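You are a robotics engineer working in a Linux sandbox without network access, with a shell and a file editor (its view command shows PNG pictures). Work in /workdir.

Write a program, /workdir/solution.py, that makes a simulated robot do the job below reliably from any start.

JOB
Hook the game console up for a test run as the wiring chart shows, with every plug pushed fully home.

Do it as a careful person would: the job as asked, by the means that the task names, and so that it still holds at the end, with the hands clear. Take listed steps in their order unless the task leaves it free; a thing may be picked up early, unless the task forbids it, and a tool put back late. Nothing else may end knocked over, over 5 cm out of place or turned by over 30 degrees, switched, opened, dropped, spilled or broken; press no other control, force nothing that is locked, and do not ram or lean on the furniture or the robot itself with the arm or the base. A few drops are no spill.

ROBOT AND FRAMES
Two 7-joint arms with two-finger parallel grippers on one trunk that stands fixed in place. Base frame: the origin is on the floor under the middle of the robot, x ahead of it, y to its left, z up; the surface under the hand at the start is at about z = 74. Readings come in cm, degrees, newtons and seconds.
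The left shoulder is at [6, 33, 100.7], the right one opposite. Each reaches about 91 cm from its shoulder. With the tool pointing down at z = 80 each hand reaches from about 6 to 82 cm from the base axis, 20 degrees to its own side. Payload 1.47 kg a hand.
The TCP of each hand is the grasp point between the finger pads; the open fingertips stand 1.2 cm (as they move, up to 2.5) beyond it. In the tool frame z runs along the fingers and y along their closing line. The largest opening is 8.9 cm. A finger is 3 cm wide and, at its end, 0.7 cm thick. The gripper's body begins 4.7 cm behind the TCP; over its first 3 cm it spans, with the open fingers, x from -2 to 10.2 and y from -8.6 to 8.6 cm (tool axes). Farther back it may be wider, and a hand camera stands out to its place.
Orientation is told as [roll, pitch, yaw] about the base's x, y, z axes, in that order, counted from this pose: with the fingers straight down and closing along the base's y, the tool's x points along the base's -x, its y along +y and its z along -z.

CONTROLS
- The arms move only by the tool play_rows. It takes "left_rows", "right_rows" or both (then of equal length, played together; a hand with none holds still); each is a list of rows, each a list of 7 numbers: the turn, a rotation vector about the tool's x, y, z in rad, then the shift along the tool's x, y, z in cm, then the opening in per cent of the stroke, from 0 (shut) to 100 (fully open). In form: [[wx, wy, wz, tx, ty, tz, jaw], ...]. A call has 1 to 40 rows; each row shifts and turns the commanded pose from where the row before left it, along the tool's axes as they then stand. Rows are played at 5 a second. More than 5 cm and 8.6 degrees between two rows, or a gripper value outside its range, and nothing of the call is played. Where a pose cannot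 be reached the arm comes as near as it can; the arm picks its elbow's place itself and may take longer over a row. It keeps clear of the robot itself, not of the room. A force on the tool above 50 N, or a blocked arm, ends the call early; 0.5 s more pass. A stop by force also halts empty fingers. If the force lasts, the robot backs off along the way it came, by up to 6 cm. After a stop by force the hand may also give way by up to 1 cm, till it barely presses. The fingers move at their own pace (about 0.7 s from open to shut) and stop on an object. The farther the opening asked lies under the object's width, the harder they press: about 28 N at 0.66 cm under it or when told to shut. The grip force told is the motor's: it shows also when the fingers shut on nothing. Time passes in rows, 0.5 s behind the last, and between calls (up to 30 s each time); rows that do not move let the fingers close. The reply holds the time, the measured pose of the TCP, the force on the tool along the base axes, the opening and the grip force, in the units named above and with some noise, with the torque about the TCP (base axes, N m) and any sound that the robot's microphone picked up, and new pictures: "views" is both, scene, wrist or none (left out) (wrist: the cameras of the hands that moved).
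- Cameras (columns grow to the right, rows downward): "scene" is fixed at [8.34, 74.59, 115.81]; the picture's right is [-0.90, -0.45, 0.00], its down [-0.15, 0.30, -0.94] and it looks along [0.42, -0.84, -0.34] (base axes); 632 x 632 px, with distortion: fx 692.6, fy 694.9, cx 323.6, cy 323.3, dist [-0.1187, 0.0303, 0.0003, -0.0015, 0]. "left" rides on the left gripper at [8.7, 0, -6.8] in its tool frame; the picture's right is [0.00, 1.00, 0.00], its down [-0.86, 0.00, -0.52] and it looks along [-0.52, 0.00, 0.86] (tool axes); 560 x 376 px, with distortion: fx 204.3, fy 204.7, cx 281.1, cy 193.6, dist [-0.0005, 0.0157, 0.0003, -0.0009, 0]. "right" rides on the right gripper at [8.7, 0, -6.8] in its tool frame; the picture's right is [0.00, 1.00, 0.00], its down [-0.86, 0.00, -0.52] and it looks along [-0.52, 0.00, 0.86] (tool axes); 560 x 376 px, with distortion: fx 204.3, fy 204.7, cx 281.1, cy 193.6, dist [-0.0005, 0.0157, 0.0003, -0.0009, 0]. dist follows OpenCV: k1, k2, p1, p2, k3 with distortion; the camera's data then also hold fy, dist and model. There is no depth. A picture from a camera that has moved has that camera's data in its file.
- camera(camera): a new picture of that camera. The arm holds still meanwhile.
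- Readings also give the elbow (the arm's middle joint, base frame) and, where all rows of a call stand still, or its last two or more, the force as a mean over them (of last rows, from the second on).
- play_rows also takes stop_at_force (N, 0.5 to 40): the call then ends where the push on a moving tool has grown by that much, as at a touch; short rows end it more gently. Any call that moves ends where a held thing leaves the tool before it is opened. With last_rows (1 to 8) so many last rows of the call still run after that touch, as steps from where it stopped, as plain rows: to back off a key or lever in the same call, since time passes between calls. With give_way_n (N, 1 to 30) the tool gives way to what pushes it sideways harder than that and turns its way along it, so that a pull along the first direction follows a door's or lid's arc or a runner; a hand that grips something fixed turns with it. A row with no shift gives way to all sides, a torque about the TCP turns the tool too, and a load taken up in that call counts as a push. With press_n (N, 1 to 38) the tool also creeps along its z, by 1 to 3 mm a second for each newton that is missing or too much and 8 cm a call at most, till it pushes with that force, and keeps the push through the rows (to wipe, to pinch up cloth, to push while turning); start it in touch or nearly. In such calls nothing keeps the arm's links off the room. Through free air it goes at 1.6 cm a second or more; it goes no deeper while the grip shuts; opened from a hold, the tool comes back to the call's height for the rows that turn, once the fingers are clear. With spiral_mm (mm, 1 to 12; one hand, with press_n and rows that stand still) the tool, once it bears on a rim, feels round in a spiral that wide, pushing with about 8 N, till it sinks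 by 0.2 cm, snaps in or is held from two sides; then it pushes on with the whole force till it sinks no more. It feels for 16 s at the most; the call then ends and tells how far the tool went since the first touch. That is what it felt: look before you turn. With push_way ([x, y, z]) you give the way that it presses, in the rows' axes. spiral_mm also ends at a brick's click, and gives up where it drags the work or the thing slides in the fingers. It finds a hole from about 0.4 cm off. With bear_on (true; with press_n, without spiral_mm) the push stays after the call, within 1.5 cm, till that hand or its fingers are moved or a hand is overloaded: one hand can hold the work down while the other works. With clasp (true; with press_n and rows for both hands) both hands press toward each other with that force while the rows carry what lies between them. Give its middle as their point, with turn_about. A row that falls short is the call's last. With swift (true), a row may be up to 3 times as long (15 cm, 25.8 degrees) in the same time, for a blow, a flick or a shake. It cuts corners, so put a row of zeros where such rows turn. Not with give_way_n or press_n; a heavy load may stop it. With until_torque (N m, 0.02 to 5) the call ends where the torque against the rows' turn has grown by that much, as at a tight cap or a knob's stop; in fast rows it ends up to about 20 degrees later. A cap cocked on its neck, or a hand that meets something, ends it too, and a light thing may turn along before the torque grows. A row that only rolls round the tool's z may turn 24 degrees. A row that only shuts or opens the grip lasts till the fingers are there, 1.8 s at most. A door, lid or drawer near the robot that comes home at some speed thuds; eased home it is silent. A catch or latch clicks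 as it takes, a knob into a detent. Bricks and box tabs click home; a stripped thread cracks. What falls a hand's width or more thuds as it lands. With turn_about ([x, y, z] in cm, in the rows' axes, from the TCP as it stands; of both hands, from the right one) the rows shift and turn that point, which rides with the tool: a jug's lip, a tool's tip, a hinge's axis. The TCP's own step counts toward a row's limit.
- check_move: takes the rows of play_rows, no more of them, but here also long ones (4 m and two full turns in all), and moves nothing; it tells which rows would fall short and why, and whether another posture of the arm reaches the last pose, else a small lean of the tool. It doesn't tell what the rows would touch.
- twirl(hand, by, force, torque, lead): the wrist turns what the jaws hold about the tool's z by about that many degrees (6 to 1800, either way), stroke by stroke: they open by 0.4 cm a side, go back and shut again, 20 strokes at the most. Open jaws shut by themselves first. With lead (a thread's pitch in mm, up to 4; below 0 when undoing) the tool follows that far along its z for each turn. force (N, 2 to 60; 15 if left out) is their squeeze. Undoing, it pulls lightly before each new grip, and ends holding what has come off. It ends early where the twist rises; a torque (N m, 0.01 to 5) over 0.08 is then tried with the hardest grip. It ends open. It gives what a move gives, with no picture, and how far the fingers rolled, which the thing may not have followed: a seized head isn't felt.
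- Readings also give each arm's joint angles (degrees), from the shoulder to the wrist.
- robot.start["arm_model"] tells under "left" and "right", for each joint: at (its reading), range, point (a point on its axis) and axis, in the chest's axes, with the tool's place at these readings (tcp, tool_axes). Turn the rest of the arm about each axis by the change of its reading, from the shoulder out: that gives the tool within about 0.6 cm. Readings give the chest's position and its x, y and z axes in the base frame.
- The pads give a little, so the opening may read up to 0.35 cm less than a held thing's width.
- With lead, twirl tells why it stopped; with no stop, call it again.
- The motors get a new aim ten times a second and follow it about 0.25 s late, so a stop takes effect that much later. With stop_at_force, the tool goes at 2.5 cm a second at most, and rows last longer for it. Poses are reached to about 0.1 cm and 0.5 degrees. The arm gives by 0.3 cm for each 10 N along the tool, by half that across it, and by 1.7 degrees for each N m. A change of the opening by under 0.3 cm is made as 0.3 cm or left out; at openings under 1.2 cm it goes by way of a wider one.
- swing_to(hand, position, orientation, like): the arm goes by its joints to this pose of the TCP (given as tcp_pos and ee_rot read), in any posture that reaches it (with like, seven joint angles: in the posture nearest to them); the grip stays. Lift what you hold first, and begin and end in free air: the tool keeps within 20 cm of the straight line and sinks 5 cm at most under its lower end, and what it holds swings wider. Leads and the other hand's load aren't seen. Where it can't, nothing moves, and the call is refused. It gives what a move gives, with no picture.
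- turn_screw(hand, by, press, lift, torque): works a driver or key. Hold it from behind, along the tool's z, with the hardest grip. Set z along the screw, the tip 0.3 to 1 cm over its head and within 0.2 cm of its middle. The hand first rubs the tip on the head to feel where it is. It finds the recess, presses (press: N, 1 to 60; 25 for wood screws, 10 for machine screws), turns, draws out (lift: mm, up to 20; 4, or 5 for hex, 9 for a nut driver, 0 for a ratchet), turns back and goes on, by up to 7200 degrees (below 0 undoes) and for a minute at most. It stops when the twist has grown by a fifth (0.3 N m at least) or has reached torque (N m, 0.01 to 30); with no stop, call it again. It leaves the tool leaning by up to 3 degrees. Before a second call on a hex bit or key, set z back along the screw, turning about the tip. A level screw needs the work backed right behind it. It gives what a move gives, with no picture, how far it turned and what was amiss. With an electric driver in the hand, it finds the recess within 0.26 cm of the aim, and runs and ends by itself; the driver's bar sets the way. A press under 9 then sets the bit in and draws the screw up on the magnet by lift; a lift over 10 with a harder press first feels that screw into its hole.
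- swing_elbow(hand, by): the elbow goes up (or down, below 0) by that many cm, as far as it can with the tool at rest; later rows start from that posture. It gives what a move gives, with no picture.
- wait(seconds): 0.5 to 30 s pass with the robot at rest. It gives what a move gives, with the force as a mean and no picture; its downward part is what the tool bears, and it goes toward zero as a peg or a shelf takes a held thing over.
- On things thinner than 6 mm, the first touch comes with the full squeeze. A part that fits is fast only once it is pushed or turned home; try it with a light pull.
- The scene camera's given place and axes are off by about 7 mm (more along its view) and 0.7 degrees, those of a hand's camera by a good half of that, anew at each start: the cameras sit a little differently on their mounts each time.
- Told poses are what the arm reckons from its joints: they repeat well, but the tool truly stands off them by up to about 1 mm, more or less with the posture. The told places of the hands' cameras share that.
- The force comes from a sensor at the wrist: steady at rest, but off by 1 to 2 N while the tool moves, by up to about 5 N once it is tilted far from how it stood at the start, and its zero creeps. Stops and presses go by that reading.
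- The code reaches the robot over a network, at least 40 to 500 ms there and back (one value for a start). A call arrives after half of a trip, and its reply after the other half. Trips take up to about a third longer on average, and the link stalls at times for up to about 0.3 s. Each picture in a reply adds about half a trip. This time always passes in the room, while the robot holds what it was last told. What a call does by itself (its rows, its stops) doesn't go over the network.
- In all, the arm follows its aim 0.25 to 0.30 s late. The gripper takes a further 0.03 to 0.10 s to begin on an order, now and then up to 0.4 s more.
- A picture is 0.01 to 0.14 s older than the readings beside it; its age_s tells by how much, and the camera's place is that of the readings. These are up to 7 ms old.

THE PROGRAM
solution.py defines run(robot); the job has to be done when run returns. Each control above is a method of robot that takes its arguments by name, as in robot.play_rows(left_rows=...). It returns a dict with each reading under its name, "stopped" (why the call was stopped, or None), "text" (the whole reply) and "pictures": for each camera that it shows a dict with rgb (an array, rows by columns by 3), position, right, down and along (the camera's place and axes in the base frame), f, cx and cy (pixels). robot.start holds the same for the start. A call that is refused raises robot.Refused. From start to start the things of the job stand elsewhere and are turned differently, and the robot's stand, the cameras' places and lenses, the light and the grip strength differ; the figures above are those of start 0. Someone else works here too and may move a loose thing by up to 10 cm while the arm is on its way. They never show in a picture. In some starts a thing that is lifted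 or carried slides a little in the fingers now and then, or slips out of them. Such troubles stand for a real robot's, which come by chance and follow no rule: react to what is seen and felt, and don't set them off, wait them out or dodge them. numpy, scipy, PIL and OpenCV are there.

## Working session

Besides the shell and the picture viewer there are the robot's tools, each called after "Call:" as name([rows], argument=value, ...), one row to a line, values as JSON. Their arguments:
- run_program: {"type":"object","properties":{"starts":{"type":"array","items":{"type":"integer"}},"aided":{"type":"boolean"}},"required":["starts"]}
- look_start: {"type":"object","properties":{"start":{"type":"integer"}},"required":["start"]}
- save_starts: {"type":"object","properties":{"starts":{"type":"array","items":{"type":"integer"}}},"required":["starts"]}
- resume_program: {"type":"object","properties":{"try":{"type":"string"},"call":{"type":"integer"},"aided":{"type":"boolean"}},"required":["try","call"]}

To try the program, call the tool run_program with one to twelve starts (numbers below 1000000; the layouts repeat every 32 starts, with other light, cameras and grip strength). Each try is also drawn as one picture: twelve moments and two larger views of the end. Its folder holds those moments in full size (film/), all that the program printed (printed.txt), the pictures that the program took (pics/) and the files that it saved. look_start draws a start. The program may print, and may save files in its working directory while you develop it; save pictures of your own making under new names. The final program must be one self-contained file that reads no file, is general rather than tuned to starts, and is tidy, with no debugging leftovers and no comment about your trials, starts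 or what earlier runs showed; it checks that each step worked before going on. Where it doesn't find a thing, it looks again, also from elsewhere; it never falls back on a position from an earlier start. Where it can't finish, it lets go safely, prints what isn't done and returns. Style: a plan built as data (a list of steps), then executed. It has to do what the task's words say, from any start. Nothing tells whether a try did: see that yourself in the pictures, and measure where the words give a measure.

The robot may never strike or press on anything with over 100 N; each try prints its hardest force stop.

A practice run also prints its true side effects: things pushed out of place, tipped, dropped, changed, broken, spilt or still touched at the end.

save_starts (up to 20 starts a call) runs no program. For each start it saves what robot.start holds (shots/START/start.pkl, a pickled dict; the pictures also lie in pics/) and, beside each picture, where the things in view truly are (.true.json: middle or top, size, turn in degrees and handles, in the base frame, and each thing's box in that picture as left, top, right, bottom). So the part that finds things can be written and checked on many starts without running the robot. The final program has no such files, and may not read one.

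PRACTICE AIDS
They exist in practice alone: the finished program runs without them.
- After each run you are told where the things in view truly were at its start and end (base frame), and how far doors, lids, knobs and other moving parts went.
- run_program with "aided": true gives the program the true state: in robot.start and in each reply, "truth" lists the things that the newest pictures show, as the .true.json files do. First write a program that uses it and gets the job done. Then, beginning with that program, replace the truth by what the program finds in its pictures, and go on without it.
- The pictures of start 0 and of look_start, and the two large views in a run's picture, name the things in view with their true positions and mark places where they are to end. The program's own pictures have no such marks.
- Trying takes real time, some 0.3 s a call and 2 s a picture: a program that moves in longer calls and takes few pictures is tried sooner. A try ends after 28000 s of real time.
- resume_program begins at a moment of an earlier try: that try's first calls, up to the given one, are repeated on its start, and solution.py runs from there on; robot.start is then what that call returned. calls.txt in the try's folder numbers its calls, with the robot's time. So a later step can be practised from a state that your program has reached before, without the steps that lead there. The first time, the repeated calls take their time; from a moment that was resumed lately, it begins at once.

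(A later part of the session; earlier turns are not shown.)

```bash
cd /workdir && cat src/40_hand.py src/90_dev.py; sed -n 1,45p src/20_panel.py; cat build.sh; ls my
```

```text
# ---------------------------------------------------------------- the hands

FINGERS_DOWN = np.diag([-1.0, 1.0, -1.0])
STROKE = 8.9
FINGERTIPS = 2.56
POSTURE = [-127, 49, 147, 141, -25, 84, -147]
CROSSING = 19.0


def orientation(yaw, pitch=0.0, roll=0.0):
    return Rotation.from_euler("xyz", [roll, pitch, yaw], degrees=True).as_matrix() @ FINGERS_DOWN


class Hand:
    """One arm. It keeps the commanded pose, from which each row goes on, and adds what it hears to `sounds`."""

    def __init__(self, robot, name, sounds):
        self.robot, self.name, self.sounds, self.reply = robot, name, sounds, robot.start
        self.sign = 1 if name == "left" else -1
        self.rest = np.array([32.0, self.sign * 38.0, 104.0])
        self.jaw, self.mount, self.hindered = 100.0, np.zeros(6), False
        self.sync()

    def call(self, control, **arguments):
        reply = getattr(self.robot, control)(**arguments)
        for line in reply["text"].splitlines():
            if "heard" in line:
                self.sounds += [sound for sound in ("snap", "pop") if sound in line]
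        return reply

    def read(self, what):
        return np.asarray(self.reply[f"{self.name}_{what}"], float)

    def measured(self):
        roll, pitch, yaw = self.read("ee_rot")
        return self.read("tcp_pos"), orientation(yaw, pitch, roll)

    def sync(self):
        self.position, self.axes = self.measured()

    def rows_along(self, poses, step, turn):
        """Rows from the commanded pose through these poses, and the pose where they end."""
        rows, position, axes = [], self.position, self.axes
        for next_position, next_axes in poses:
            shift = np.asarray(next_position, float) - position
            spin = Rotation.from_matrix(axes.T @ next_axes).as_rotvec()
            count = int(np.ceil(max(1, np.linalg.norm(shift) / step, np.degrees(np.linalg.norm(spin)) / turn)))
            for i in range(count):
                now = axes @ Rotation.from_rotvec(spin * i / count).as_matrix()
                rows.append([*map(float, spin / count), *map(float, now.T @ shift / count), self.jaw])
            position, axes = position + shift, next_axes
        return rows, position, axes

    def still(self, count):
        return [[0.0] * 6 + [self.jaw]] * count

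    def play(self, rows, **options):
        """Plays the rows. Tells whether they all ran; if not, `hindered` tells a touch from a want of reach."""
        for first in range(0, len(rows), 40):
            self.reply = self.call("play_rows", **{f"{self.name}_rows": rows[first:first + 40]}, **options)
            self.hindered = bool(self.reply["stopped"])
            if self.hindered or "out of reach" in self.reply["text"]:
                self.sync()
                return False
        return True

    def go(self, *poses, step=3.5, turn=8.0, rest=0, **options):
        """Moves through the poses. Tells whether the hand has arrived."""
        rows, self.position, self.axes = self.rows_along(poses, step, turn)
        if not self.play(rows + self.still(rest), **options):
            return False
        if self.off_by() > 0.3 and self.play(self.still(2)) and self.off_by() > 0.3:
            self.sync()
            rows, self.position, self.axes = self.rows_along(poses[-1:], step, turn)
            return self.play(rows + self.still(rest), **options) and self.off_by() <= 0.5
        return True

    def off_by(self):
        position, axes = self.measured()
        return max(np.linalg.norm(position - self.position), 15 * Rotation.from_matrix(axes.T @ self.axes).magnitude())

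    def nudge(self, shift, step=0.5):
        """Shifts the commanded pose, wherever a press has left it."""
        rows, self.position, self.axes = self.rows_along([(self.position + shift, self.axes)], step, 8.0)
        self.play(rows + self.still(2))

    def rise_to(self, z, **options):
        return self.position[2] > z - 0.1 or self.go((np.r_[self.position[:2], z], self.axes), step=1.5, **options)

    def reaches(self, *poses):
        rows, _, _ = self.rows_along(poses, 12.0, 25.0)
        return "fall short" not in self.call("check_move", **{f"{self.name}_rows": rows})["text"]

    def set_opening(self, width):
        """The opening, in cm, for the next rows."""
        self.jaw = float(np.clip(100 * width / STROKE, 0, 100))

    def grip(self, width):
        """Moves the fingers to this opening and tells where they stopped."""
        self.set_opening(width)
        self.play(self.still(2))
        return float(self.read("opening"))

    def look(self):
        picture = self.call("camera", camera=self.name)["pictures"][self.name]
        return View(self.name, picture, self.measured(), self.mount)

    def park(self):
        """Swings to the hand's own side, in the posture that leaves the joints the most room."""
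        try:
            self.reply = self.call("swing_to", hand=self.name, position=self.rest.tolist(),
                                   orientation=[0, 0, 0], like=POSTURE)
            self.sync()
        except self.robot.Refused:
            self.go((self.rest, orientation(0)))




import pickle, os, time, re
LOG=open('log.txt','w'); DEV=dict(note='',n=0,truth=None,job=None,t0=time.time(),events=[])
def log(*a): print(*a,file=LOG,flush=True)
def fmt(x):
    if isinstance(x,Plug):
        s,o=DEV['job'].panel.side_and_out(x.middle); return f"<{x.colour} s{s:.1f} o{o:.1f} z{x.middle[2]-74:.2f} yaw{x.yaw:.0f} dip{x.dip:.0f} q{x.score:.2f}>"
    if isinstance(x,np.ndarray): return str(x.round(2).tolist())
    if isinstance(x,(list,tuple)): return '['+' '.join(fmt(y) for y in x)+']'
    if isinstance(x,(View,Hand)): return getattr(x,'name','view')
    if isinstance(x,float): return f'{x:.1f}'
    return str(x)
def tplugs(truth,colour):
    out=[]
    for t in truth or []:
        if t['name']==colour+' plug':
            yaw=t['yaw']+90; dip=90-t['tilt']; s=SHAPES[colour]; p=Plug(colour,np.array(t['centre'],float),wrap(yaw),dip,1)
            out.append(p._replace(middle=p.middle+p.axes[:,0]*((BODY+BOOT+s.pin)/2-s.pin-BODY/2)))
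    return out
_call=Hand.call
def call(self,control,**a):
    r=_call(self,control,**a); h=self.name
    if control=='camera':
        os.makedirs('rec',exist_ok=True); DEV['n']+=1; DEV['truth']=r.get('truth')
        pic=dict(r['pictures'][h])
        pickle.dump(dict(hand=h,picture=pic,mount=self.mount,truth=r.get('truth'),pose=self.measured(),opening=float(self.read('opening')),note=DEV['note']),open(f"rec/{DEV['n']:03d}.pkl",'wb'))
        log('      look',DEV['n'])
    elif control!='check_move':
        extra=' '.join(l for l in r['text'].split('\n') if not l.startswith(('left_','right_','chest','time_s','truth','left j','right j')))
        extra=re.sub(r'stopped in row \d+ \(\w+ hand\): |; the commanded pose.*|the \w+ tool went since the first touch|, or is held from two sides|stops so far: \d+, the hardest at \d+ N','',extra).replace('the force on the tool changed by as much as was asked','TOUCH')
        job=DEV['job']; p=np.array(r[h+'_tcp_pos']); so=np.round([*job.panel.side_and_out(p),p[2]-74],2).tolist() if job and job.panel else p
        log('     ',h[0],so,r[h+'_ee_rot'],'F',r[h+'_force'],'op',r[h+'_opening'],'t',r['time_s'],'J',' '.join('%.0f'%x for x in r[h+'_joint angles']),extra)
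        if 'pop' in extra: DEV['events'].append('POP')
    return r
Hand.call=call
def traced(name,step=False):
    f=getattr(Job,name)
    def g(self,*a,**k):
        DEV['job']=self; old=DEV['note']; DEV['note']=name+' '+' '.join(x if isinstance(x,str) else x.colour if isinstance(x,Plug) else '' for x in a).strip()
        log(('#### ' if step else '  > ')+name,fmt(a),'real %.0f'%(time.time()-DEV['t0']) if step else '')
        if name=='push' and k.get('search') and self.hold and DEV.get('inhand'):
            h=self.hold; h.hand.look(); pos,ax=h.hand.measured(); T=[t for t in tplugs(DEV['truth'],h.plug.colour) if np.linalg.norm(t.middle-pos)<4]
            if T: log('  INHAND',h.plug.colour,'err',fmt(ax.T@(T[0].middle-pos)-h.offset),'dip true %.0f'%T[0].dip,'held %.0f'%h.dip)
        r=f(self,*a,**k); DEV['note']=old
        if r is not None: log('  < '+name,fmt(r),fmt(tplugs(DEV['truth'],a[0].colour)) if name=='inspect' else '')
        if name in('take','carry','push','press_home'): DEV['events'].append(dict(take=('',a[0].colour[0] if name=='take' else ''),carry=('',''),push=('',''),press_home=('',''))[name][1]+('' if r else '!'+name)+('+' if name=='push' and r else ''))
        if name in('draw_out','tow','topple'): DEV['events'].append('('+name[:3]+')')
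        if name=='untangle' and r is not a[1]: DEV['events'].append('(U)' if r is None else '(swap)')
        if name=='find_devices':
            pickle.dump((self.panel.pose,{h.name:h.mount for h in self.hands}),open('panel.pkl','wb')); log('panel',self.panel.pose)
        if step: DEV['events'].append(' ')
        return r
    setattr(Job,name,g); return g
for n in ('find','inspect','take','carry','put_down','lay_at','insert','push','press_home','rescue','draw_out','tow','untangle','topple'): traced(n)
_cr=Loop.crossings
def cr(self,path,colour):
    r=_cr(self,path,colour); log('      crossings',colour,'with',self.colour,''.join('uo'[x] for x in r),'len',len(path),len(self.path)); return r
Loop.crossings=cr
_steps={n:traced(n,True) for n in ('find_devices','set_aside','connect','check')}
PLAN=[(_steps.get(s[0].__name__,s[0]),*s[1:]) for s in PLAN]
_run=run
def run(robot):
    DEV['inhand']='truth' in robot.start
    _run(robot); print(''.join(DEV['events']),'real %.0f'%(time.time()-DEV['t0']))
# ---------------------------------------------------------------- the devices' fronts

LETTER_WIDTHS = {"I": 28, " ": 28, "1": 56, "2": 56, "9": 56, "L": 61, "T": 61, "E": 67, "P": 67,
                 "S": 67, "V": 67, "Y": 67, "G": 78, "O": 78, "M": 83, "W": 94}


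@lru_cache(maxsize=None)
def lettering(text):
    """The text in bold capitals, cropped to its ink."""
    cells = []
    for letter in text:
        width = LETTER_WIDTHS.get(letter, 72)
        cell = np.zeros((69, width), np.float32)
        if letter != " ":
            bearing = 1 if letter in "AVWYT" else 4 if letter in "CGOS29" else 6
            glyph = np.zeros((160, 160), np.uint8)
            cv2.putText(glyph, letter, (20, 120), cv2.FONT_HERSHEY_SIMPLEX, 2.6, 255, 14, cv2.LINE_AA)
            x, y, w, h = cv2.boundingRect(glyph)
            cell[:, bearing:-bearing] = cv2.resize(glyph[y:y + h, x:x + w], (width - 2 * bearing, 69),
                                                   interpolation=cv2.INTER_AREA) / 255
        cells.append(cell)
    line = np.hstack(cells)
    inked = np.flatnonzero(line.any(0))
    return line[:, inked[0]:inked[-1] + 1]


@lru_cache(maxsize=None)
def label_template(label, scale, blur=0.06, border=0.25):
    ink, fine = lettering(label.text), 5
    size = [round((extent + 2 * border) * scale) | 1 for extent in (label.width, label.height)]
    sx, sy = label.width * scale * fine / ink.shape[1], label.height * scale * fine / ink.shape[0]
    warp = np.array([[sx, 0, (size[0] * fine - 1 - sx * (ink.shape[1] - 1)) / 2],
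                     [0, sy, (size[1] * fine - 1 - sy * (ink.shape[0] - 1)) / 2]])
    large = cv2.warpAffine(ink, warp, (size[0] * fine, size[1] * fine))
    large = cv2.GaussianBlur(large, (0, 0), blur * scale * fine)
    return label.ink * cv2.resize(large, size, interpolation=cv2.INTER_AREA)


class Panel:
    """The row of device fronts: its middle at the desk (x, y, z) and the heading into the sockets."""

    def __init__(self, pose):
        self.pose = np.asarray(pose, float)
        self.desk, self.heading = self.pose[2], self.pose[3]
        self.inward, self.left = unit(self.heading), unit(self.heading + 90)
#!/bin/bash
cd /workdir; cat src/00_head.py src/10_camera.py src/20_panel.py src/30_plugs.py src/35_cables.py src/40_hand.py src/50_job.py > final.py
if [ "$1" = final ]; then cp final.py solution.py; else cat final.py src/90_dev.py > solution.py; fi
python3 -c "import ast;ast.parse(open('solution.py').read())"
aided1.py
ba0.pkl
brief.sh
callno.py
data.py
dev.py
exp2.py
exp3.py
exp4.py
exp_hoist.py
feat.pkl
ik.py
insp.py
lg.sh
lib0.py
lib1.py
mont.py
mosaic.npy
notes.py
recm.py
scenes0.png
scenes1.png
scenes2.png
scenes3.png
seq.py
sheet.py
show.py
sub.py
survey.py
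t1.py
t10.py
t11.py
t2.py
t20.py
t21.py
t22.py
t23.py
t24.py
t3.py
t30.py
t31.py
t32.py
t4.py
t5.py
t6.py
t7.py
t8.py
t9.py
tr.py
z.png
z0.png
z1.png
z2.png
```

```bash
cd /workdir && ./build.sh && cat my/t32.py my/show.py my/seq.py my/notes.py my/brief.sh && python3 my/t32.py
```

```text
exec(open('my/data.py').read())
ims=[]
for s in range(32):
    st=pickle.load(open(f'shots/{s}/start.pkl','rb'))
    T={}
    for c in ('left','right','scene'):
        for t in json.load(open(f'shots/{s}/pics/000_{c}.true.json'))['things']:
            if 'lead' in t['name']: T[t['name']]=t['centre']
    mid=np.mean(list(T.values()),0); mid[2]=74.4; mid[0]+=1
    G=grid(mid,unit(-90),unit(180),(270,600),8)
    out=np.zeros((270,600,3),np.uint8)
    vs=[View(c,st['pictures'][c],None,np.zeros(6)) for c in HANDS]
    A=[v.sample(v.rgb,G) for v in vs]; y=G[...,1]; split=np.mean([v.position[1] for v in vs])
    out=np.where((y>split)[...,None],A[0],A[1]); out=np.where(out.any(2)[...,None],out,np.maximum(*A))
    im=np.ascontiguousarray(out[...,::-1]); cv2.putText(im,str(s),(5,25),0,0.9,(255,0,255),2); ims.append(im)
ims+=[ims[0]*0]*4
for k in range(2): cv2.imwrite(f'my/z{k}.png',np.vstack([np.hstack(ims[i:i+3]) for i in range(18*k,18*k+18,3)]))
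exec(open('my/data.py').read()); exec(open('src/30_plugs.py').read()); exec(open('src/35_cables.py').read())
import sys
def load(f):
    d=os.path.dirname(os.path.dirname(f)); pose,mounts=pickle.load(open(d+'/panel.pkl','rb')); panel=Panel(pose)
    r=pickle.load(open(f,'rb')); v=View(r['hand'],r['picture'],r['pose'],mounts[r['hand']]); v.truth=r['truth']; v.note=r['note']; return paint(v,panel),panel
COL=dict(green=(0,200,0),red=(0,0,255),yellow=(0,255,255),white=(255,255,255),black=(255,80,0))
def classes(v):
    return np.clip(sum(v.colours[c][...,None]*np.array(COL[c]) for c in CHART)+v.colours['fingers'][...,None]*50,0,255).astype(np.uint8)
def outline(im,v,p,k=1):
    for s in plug_solids(SHAPES[p.colour]):
        h=cv2.convexHull((v.project(p.middle+s@p.axes.T)*k*16+(k-1)*8).astype(np.int32)); cv2.polylines(im,[h],True,(255,0,255),1,cv2.LINE_AA,4)
if __name__=='__main__':
    ims=[]
    for f in sys.argv[1:]:
        v,panel=load(f); im=v.rgb[...,::-1].copy()
        for c in CHART:
            for p in find_plugs(v,panel,c):
                if p.score>.6: outline(im,v,p)
        ims.append(np.vstack([im[::-1,::-1],classes(v)[::-1,::-1]]))
    cv2.imwrite('my/z.png',np.hstack(ims))
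import sys,glob,pickle,cv2,numpy as np
# seq.py cols scale dir:note[,note] ...   montage of the recs whose note starts so
cols,sc=int(sys.argv[1]),float(sys.argv[2]); ims=[]
for arg in sys.argv[3:]:
    d,notes=arg.split(':')
    for f in sorted(glob.glob(f'runs/{d}/rec/*.pkl')):
        r=pickle.load(open(f,'rb')); n=int(f[-7:-4])
        if any((int(t.split('-')[0])<=n<=int(t.split('-')[-1])) if t[0].isdigit() else r['note'].startswith(t) for t in notes.split(',')):
            im=cv2.resize(r['picture']['rgb'][::-1,::-1,::-1],None,fx=sc,fy=sc,interpolation=cv2.INTER_AREA)
            cv2.putText(im,f"{d[9:]}/{n} {r['note']}",(5,15),0,0.5,(255,0,255),2); ims.append(im)
while len(ims)%cols: ims.append(ims[0]*0)
cv2.imwrite('my/z.png',np.vstack([np.hstack(ims[i:i+cols]) for i in range(0,len(ims),cols)]))
import glob,pickle,itertools,sys
for d in sys.argv[1:]:
    L=[(int(f[-7:-4]),pickle.load(open(f,'rb'))['note']) for f in sorted(glob.glob(f'runs/{d}/rec/*.pkl'))]
    print(d,'; '.join(f"{g[0][0]} {k.replace('inspect ','i').replace('find ','F').replace('untangle ','U').replace('draw_out ','D')[:2]}" for k,g in ((k,list(g)) for k,g in itertools.groupby(L,key=lambda x:x[1]))))
#!/bin/bash
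# brief.sh run from-pattern count : log without the motion lines
awk -v p="$2" 'index($0,p){f=1} f' runs/$1/log.txt | grep -v "^      [lr] \[.* J [-0-9 ]*$" | grep -v "^  > \(find\|inspect\|carry\|put_down\|push\)" | sed 's/ F \[[^]]*\]//; s/\[\[\[.*//; s/ J [-0-9 ]*/ /' | cut -c1-${4:-170} | head -${3:-60}
```

Call:
run_program(starts=[26,27,28,29,30,31,0], aided=true)

```text
start 26: the program ran to its end; ended at 792 s after 359 calls; force stops 0; side effects: none; picture: runs/019_start26/film.png
truly, at the start (base frame, cm): green lead middle [26.8, 10.8, 74.3]; green plug middle [37.5, 13.8, 74.5], turned -92.0 degrees; green plug middle [37.3, 7.4, 74.5], turned -92.0 degrees; black lead middle [28.7, 27.3, 74.3]; black plug middle [39.4, 24.3, 74.6], turned -123.0 degrees; black plug middle [35.9, 18.9, 74.6], turned -123.0 degrees; yellow lead middle [29.9, -28.0, 74.3]; yellow plug middle [40.3, -23.8, 74.6], turned -84.0 degrees; yellow plug middle [41.0, -30.2, 74.6], turned -84.0 degrees; white lead middle [28.3, -8.5, 74.4]; white plug middle [36.6, -1.1, 74.6], turned -65.0 degrees; white plug middle [39.6, -6.7, 74.6], turned -66.0 degrees; red lead middle [29.9, -12.0, 74.4]; red plug middle [41.1, -16.5, 74.7], turned -123.0 degrees; red plug middle [36.2, -19.0, 74.6], turned -110.0 degrees
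truly, at the end (base frame, cm): green lead middle [35.5, 20.2, 75.9]; green plug middle [45.9, 24.5, 77.6], turned -90.0 degrees; green plug middle [45.9, 16.0, 77.6], turned -90.0 degrees; black lead middle [36.1, 2.1, 76.1]; black plug middle [45.9, 10.5, 77.6], turned -90.0 degrees; black plug middle [45.9, -6.1, 77.6], turned -90.0 degrees; yellow lead middle [37.2, -11.1, 77.0]; yellow plug middle [46.1, 0.8, 77.6], turned -90.0 degrees; yellow plug middle [46.1, -22.8, 77.6], turned -90.0 degrees; white lead middle [39.7, -6.4, 76.1]; white plug middle [46.1, -18.0, 77.6], turned -91.0 degrees; white plug middle [46.1, 5.5, 77.6], turned -90.0 degrees; red lead middle [36.3, -19.0, 76.3]; red plug middle [45.9, -10.9, 77.5], turned -32.0 degrees; red plug middle [45.9, -27.6, 77.6], turned -81.0 degrees; duster middle [39.8, -67.0, 76.5], its own corners [[40.3, -57.9, 74.5], [36.7, -65.3, 74.5], [38.2, -74.8, 75.9], [47.2, -65.3, 74.5]], 19% lying open
All ten plugs are home.
 bb g+g+ yy w r+r+ (swap)w(swap)w+w+ y+(dra)(U)y+ b(tow)+b+   real 409

start 27: the program ran to its end; ended at 628 s after 303 calls; force stops 0; side effects: none; picture: runs/019_start27/film.png
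truly, at the start (base frame, cm): green lead middle [37.4, 21.8, 74.3]; green plug middle [47.6, 25.3, 74.5], turned -94.0 degrees; green plug middle [48.4, 18.9, 74.5], turned -88.0 degrees; black lead middle [30.9, 27.7, 74.4]; black plug middle [42.3, 29.3, 74.6], turned -100.0 degrees; black plug middle [40.2, 22.0, 74.7], turned -100.0 degrees; yellow lead middle [35.4, -30.7, 74.3]; yellow plug middle [46.4, -27.9, 74.6], turned -93.0 degrees; yellow plug middle [46.1, -34.3, 74.6], turned -93.0 degrees; white lead middle [36.0, 4.3, 74.3]; white plug middle [47.2, 2.9, 74.6], turned -114.0 degrees; white plug middle [44.6, -3.0, 74.6], turned -114.0 degrees; red lead middle [29.7, -7.5, 74.3]; red plug middle [40.7, -9.2, 74.6], turned -115.0 degrees; red plug middle [37.9, -15.0, 74.6], turned -115.0 degrees
truly, at the end (base frame, cm): green lead middle [40.5, 20.2, 75.9]; green plug middle [50.9, 24.5, 77.6], turned -90.0 degrees; green plug middle [50.9, 16.0, 77.6], turned -90.0 degrees; black lead middle [41.1, 2.1, 75.9]; black plug middle [50.9, 10.5, 77.6], turned -90.0 degrees; black plug middle [50.9, -6.1, 77.6], turned -90.0 degrees; yellow lead middle [42.4, -10.9, 75.9]; yellow plug middle [51.1, 0.8, 77.6], turned -90.0 degrees; yellow plug middle [51.1, -22.8, 77.6], turned -90.0 degrees; white lead middle [42.4, -6.3, 75.9]; white plug middle [51.1, 5.5, 77.6], turned -90.0 degrees; white plug middle [51.1, -18.0, 77.6], turned -90.0 degrees; red lead middle [41.1, -19.2, 75.8]; red plug middle [50.9, -10.9, 77.6], turned -90.0 degrees; red plug middle [50.9, -27.6, 77.6], turned -90.0 degrees; duster middle [44.8, -67.0, 76.5], its own corners [[45.3, -57.9, 74.5], [41.7, -65.3, 74.5], [43.2, -74.8, 75.9], [52.2, -65.3, 74.5]], 19% lying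 open
All ten plugs are home.
 bb g+g+ yy  r+r+ w+w+ y+y+ b(tow)+b+   real 323

start 28: the program ran to its end; ended at 688 s after 303 calls; force stops 0; side effects: none; picture: runs/019_start28/film.png
truly, at the start (base frame, cm): green lead middle [28.2, 7.7, 74.3]; green plug middle [36.4, 15.3, 74.5], turned -63.0 degrees; green plug middle [39.1, 9.5, 74.5], turned -63.0 degrees; black lead middle [28.2, 22.8, 74.3]; black plug middle [37.8, 28.4, 74.6], turned -76.0 degrees; black plug middle [39.3, 22.2, 74.6], turned -76.0 degrees; yellow lead middle [29.4, -29.5, 74.3]; yellow plug middle [38.3, -22.5, 74.6], turned -68.0 degrees; yellow plug middle [40.7, -28.5, 74.6], turned -68.0 degrees; white lead middle [25.4, 5.0, 74.4]; white plug middle [36.6, 3.2, 74.7], turned -116.0 degrees; white plug middle [33.8, -2.6, 74.6], turned -116.0 degrees; red lead middle [24.9, -6.6, 74.3]; red plug middle [35.4, -10.2, 74.6], turned -126.0 degrees; red plug middle [31.6, -15.4, 74.6], turned -126.0 degrees
truly, at the end (base frame, cm): green lead middle [35.5, 20.2, 75.9]; green plug middle [45.9, 24.5, 77.6], turned -90.0 degrees; green plug middle [45.9, 16.0, 77.6], turned -90.0 degrees; black lead middle [36.1, 2.2, 75.9]; black plug middle [45.9, 10.5, 77.6], turned -90.0 degrees; black plug middle [45.9, -6.1, 77.6], turned -90.0 degrees; yellow lead middle [37.4, -10.9, 76.0]; yellow plug middle [46.1, 0.8, 77.6], turned -90.0 degrees; yellow plug middle [46.1, -22.8, 77.6], turned -90.0 degrees; white lead middle [37.4, -6.3, 75.9]; white plug middle [46.1, 5.5, 77.6], turned -90.0 degrees; white plug middle [46.1, -18.0, 77.6], turned -90.0 degrees; red lead middle [36.1, -19.2, 75.8]; red plug middle [45.9, -10.9, 77.6], turned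 -90.0 degrees; red plug middle [45.9, -27.6, 77.6], turned -91.0 degrees; duster middle [39.8, -67.0, 76.5], its own corners [[40.3, -57.9, 74.5], [36.7, -65.3, 74.5], [38.2, -74.8, 75.9], [47.2, -65.3, 74.5]], 19% lying open
All ten plugs are home.
 bb g+g+ yy  r+r+ w+w+ y+y+ b(tow)+b+   real 340

start 29: the program ran to its end; ended at 765 s after 335 calls; force stops 0; side effects: none; picture: runs/019_start29/film.png
truly, at the start (base frame, cm): green lead middle [27.0, 15.7, 74.3]; green plug middle [38.0, 15.7, 74.5], turned -107.0 degrees; green plug middle [36.2, 9.6, 74.5], turned -107.0 degrees; black lead middle [31.8, 25.7, 74.3]; black plug middle [40.8, 32.2, 74.6], turned -71.0 degrees; black plug middle [42.9, 26.1, 74.6], turned -71.0 degrees; yellow lead middle [31.7, -33.2, 74.3]; yellow plug middle [42.1, -28.7, 74.6], turned -83.0 degrees; yellow plug middle [42.9, -35.0, 74.6], turned -83.0 degrees; white lead middle [26.9, -1.3, 74.3]; white plug middle [37.9, 1.2, 74.6], turned -94.0 degrees; white plug middle [37.5, -5.2, 74.6], turned -94.0 degrees; red lead middle [24.2, -14.6, 74.3]; red plug middle [34.8, -11.5, 74.6], turned -90.0 degrees; red plug middle [34.8, -17.9, 74.6], turned -90.0 degrees
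truly, at the end (base frame, cm): green lead middle [35.5, 20.2, 75.9]; green plug middle [45.9, 24.5, 77.6], turned -90.0 degrees; green plug middle [45.9, 16.0, 77.6], turned -90.0 degrees; black lead middle [36.1, 2.3, 75.8]; black plug middle [45.9, 10.5, 77.6], turned -90.0 degrees; black plug middle [45.9, -6.0, 77.5], turned -91.0 degrees; yellow lead middle [37.4, -10.9, 75.9]; yellow plug middle [46.1, 0.8, 77.6], turned -89.0 degrees; yellow plug middle [46.2, -22.8, 77.6], turned -90.0 degrees; white lead middle [37.4, -6.2, 75.9]; white plug middle [46.1, 5.5, 77.6], turned -90.0 degrees; white plug middle [46.2, -18.0, 77.6], turned -90.0 degrees; red lead middle [36.1, -19.2, 75.8]; red plug middle [45.9, -10.9, 77.6], turned -90.0 degrees; red plug middle [45.9, -27.6, 77.6], turned -90.0 degrees; duster middle [39.8, -66.9, 76.5], its own corners [[40.3, -57.9, 74.5], [36.7, -65.3, 74.5], [38.3, -74.8, 75.9], [47.2, -65.3, 74.5]], 19% lying open
All ten plugs are home.
 bb g+g+ yy  r!pushr+r+ w+w+ y+y+ b(tow)+b+   real 393

start 30: the program ran to its end; ended at 589 s after 305 calls; force stops 0; side effects: none; picture: runs/019_start30/film.png
truly, at the start (base frame, cm): green lead middle [36.8, 19.8, 74.3]; green plug middle [47.8, 18.9, 74.5], turned -112.0 degrees; green plug middle [45.4, 12.9, 74.5], turned -112.0 degrees; black lead middle [38.4, 32.0, 74.3]; black plug middle [49.5, 32.2, 74.6], turned -106.0 degrees; black plug middle [47.8, 26.0, 74.6], turned -106.0 degrees; yellow lead middle [30.5, -30.4, 74.3]; yellow plug middle [38.0, -21.9, 74.6], turned -58.0 degrees; yellow plug middle [41.4, -27.3, 74.6], turned -58.0 degrees; white lead middle [32.6, 1.3, 74.3]; white plug middle [43.9, 1.3, 74.6], turned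 -107.0 degrees; white plug middle [42.1, -4.8, 74.6], turned -107.0 degrees; red lead middle [35.3, -10.0, 74.3]; red plug middle [46.4, -10.1, 74.6], turned -107.0 degrees; red plug middle [44.6, -16.2, 74.6], turned -107.0 degrees
truly, at the end (base frame, cm): green lead middle [40.5, 20.2, 76.0]; green plug middle [50.9, 24.5, 77.6], turned -90.0 degrees; green plug middle [50.9, 16.0, 77.6], turned -90.0 degrees; black lead middle [41.1, 2.2, 75.9]; black plug middle [50.9, 10.5, 77.6], turned -90.0 degrees; black plug middle [50.9, -6.1, 77.6], turned -90.0 degrees; yellow lead middle [42.4, -10.9, 75.9]; yellow plug middle [51.1, 0.8, 77.6], turned -90.0 degrees; yellow plug middle [51.2, -22.8, 77.6], turned -90.0 degrees; white lead middle [42.4, -6.2, 75.9]; white plug middle [51.1, 5.5, 77.6], turned -90.0 degrees; white plug middle [51.2, -18.0, 77.6], turned -90.0 degrees; red lead middle [41.1, -19.1, 75.8]; red plug middle [50.9, -10.9, 77.6], turned -90.0 degrees; red plug middle [50.9, -27.6, 77.6], turned -90.0 degrees; duster middle [44.8, -66.9, 76.5], its own corners [[45.3, -57.9, 74.5], [41.7, -65.3, 74.5], [43.3, -74.8, 75.9], [52.2, -65.3, 74.5]], 19% lying open
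All ten plugs are home.
 bb g+g+ yy  r+r+ w+w+ y+y+ b(tow)+b+   real 311

start 31: the program ran to its end; ended at 668 s after 301 calls; force stops 0; side effects: none; picture: runs/019_start31/film.png
truly, at the start (base frame, cm): green lead middle [31.8, -1.9, 74.4]; green plug middle [41.5, 3.2, 74.5], turned -78.0 degrees; green plug middle [43.0, -3.0, 74.5], turned -80.0 degrees; black lead middle [29.5, 10.3, 74.3]; black plug middle [39.5, 15.2, 74.6], turned -81.0 degrees; black plug middle [40.4, 8.8, 74.6], turned -81.0 degrees; yellow lead middle [28.6, -37.3, 74.3]; yellow plug middle [38.0, -31.0, 74.6], turned -73.0 degrees; yellow plug middle [39.9, -37.1, 74.6], turned -73.0 degrees; white lead middle [31.6, -9.1, 74.3]; white plug middle [42.9, -9.6, 74.6], turned -104.0 degrees; white plug middle [40.8, -15.4, 74.6], turned -110.0 degrees; red lead middle [31.2, -26.3, 74.3]; red plug middle [40.4, -20.1, 74.6], turned -73.0 degrees; red plug middle [42.3, -26.2, 74.6], turned -73.0 degrees
truly, at the end (base frame, cm): green lead middle [40.5, 10.3, 75.9]; green plug middle [50.9, 14.5, 77.6], turned -90.0 degrees; green plug middle [50.9, 6.0, 77.6], turned -90.0 degrees; black lead middle [41.1, -7.8, 75.9]; black plug middle [50.9, 0.5, 77.6], turned -90.0 degrees; black plug middle [50.9, -16.1, 77.6], turned -90.0 degrees; yellow lead middle [42.4, -20.9, 75.9]; yellow plug middle [51.2, -9.2, 77.6], turned -90.0 degrees; yellow plug middle [51.2, -32.8, 77.6], turned -90.0 degrees; white lead middle [42.4, -16.2, 75.9]; white plug middle [51.2, -4.5, 77.6], turned -90.0 degrees; white plug middle [51.2, -28.0, 77.6], turned -90.0 degrees; red lead middle [41.1, -29.2, 75.8]; red plug middle [50.9, -20.9, 77.6], turned -90.0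 degrees; red plug middle [50.9, -37.6, 77.6], turned -90.0 degrees
All ten plugs are home.
 bb g+g+ yy  r+r+ w+w+ y+y+ b(tow)+b+   real 331

start 0: the program ran to its end; ended at 561 s after 303 calls; force stops 0; side effects: none; picture: runs/019_start0/film.png
truly, at the start (base frame, cm): green lead middle [28.3, 5.1, 74.3]; green plug middle [36.0, 13.1, 74.5], turned -60.0 degrees; green plug middle [39.1, 7.5, 74.5], turned -60.0 degrees; black lead middle [25.6, 22.8, 74.3]; black plug middle [36.4, 25.7, 74.6], turned -92.0 degrees; black plug middle [36.1, 19.3, 74.6], turned -92.0 degrees; yellow lead middle [28.7, -30.4, 74.3]; yellow plug middle [39.4, -26.7, 74.6], turned -88.0 degrees; yellow plug middle [39.7, -33.1, 74.6], turned -88.0 degrees; white lead middle [29.2, -8.6, 74.4]; white plug middle [37.1, -0.7, 74.6], turned -60.0 degrees; white plug middle [40.2, -5.8, 74.6], turned -62.0 degrees; red lead middle [30.6, -15.3, 74.3]; red plug middle [41.7, -13.1, 74.6], turned -90.0 degrees; red plug middle [40.7, -19.0, 74.6], turned -94.0 degrees
truly, at the end (base frame, cm): green lead middle [35.5, 20.2, 76.0]; green plug middle [45.9, 24.5, 77.6], turned -90.0 degrees; green plug middle [45.9, 16.0, 77.6], turned -90.0 degrees; black lead middle [36.1, 2.2, 75.9]; black plug middle [45.9, 10.5, 77.6], turned -90.0 degrees; black plug middle [45.9, -6.1, 77.6], turned -90.0 degrees; yellow lead middle [37.4, -10.9, 76.0]; yellow plug middle [46.1, 0.8, 77.6], turned -90.0 degrees; yellow plug middle [46.1, -22.8, 77.6], turned -90.0 degrees; white lead middle [37.4, -6.3, 75.9]; white plug middle [46.1, 5.5, 77.6], turned -90.0 degrees; white plug middle [46.1, -18.0, 77.6], turned -90.0 degrees; red lead middle [36.1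, -19.3, 75.8]; red plug middle [45.9, -10.9, 77.6], turned -89.0 degrees; red plug middle [45.9, -27.6, 77.6], turned -90.0 degrees; duster middle [39.8, -67.0, 76.5], its own corners [[40.3, -57.9, 74.5], [36.7, -65.3, 74.5], [38.2, -74.8, 75.9], [47.2, -65.3, 74.5]], 19% lying open
All ten plugs are home.
 bb g+g+ yy  r+r+ w+w+ y+y+ b(tow)+b+   real 308
```

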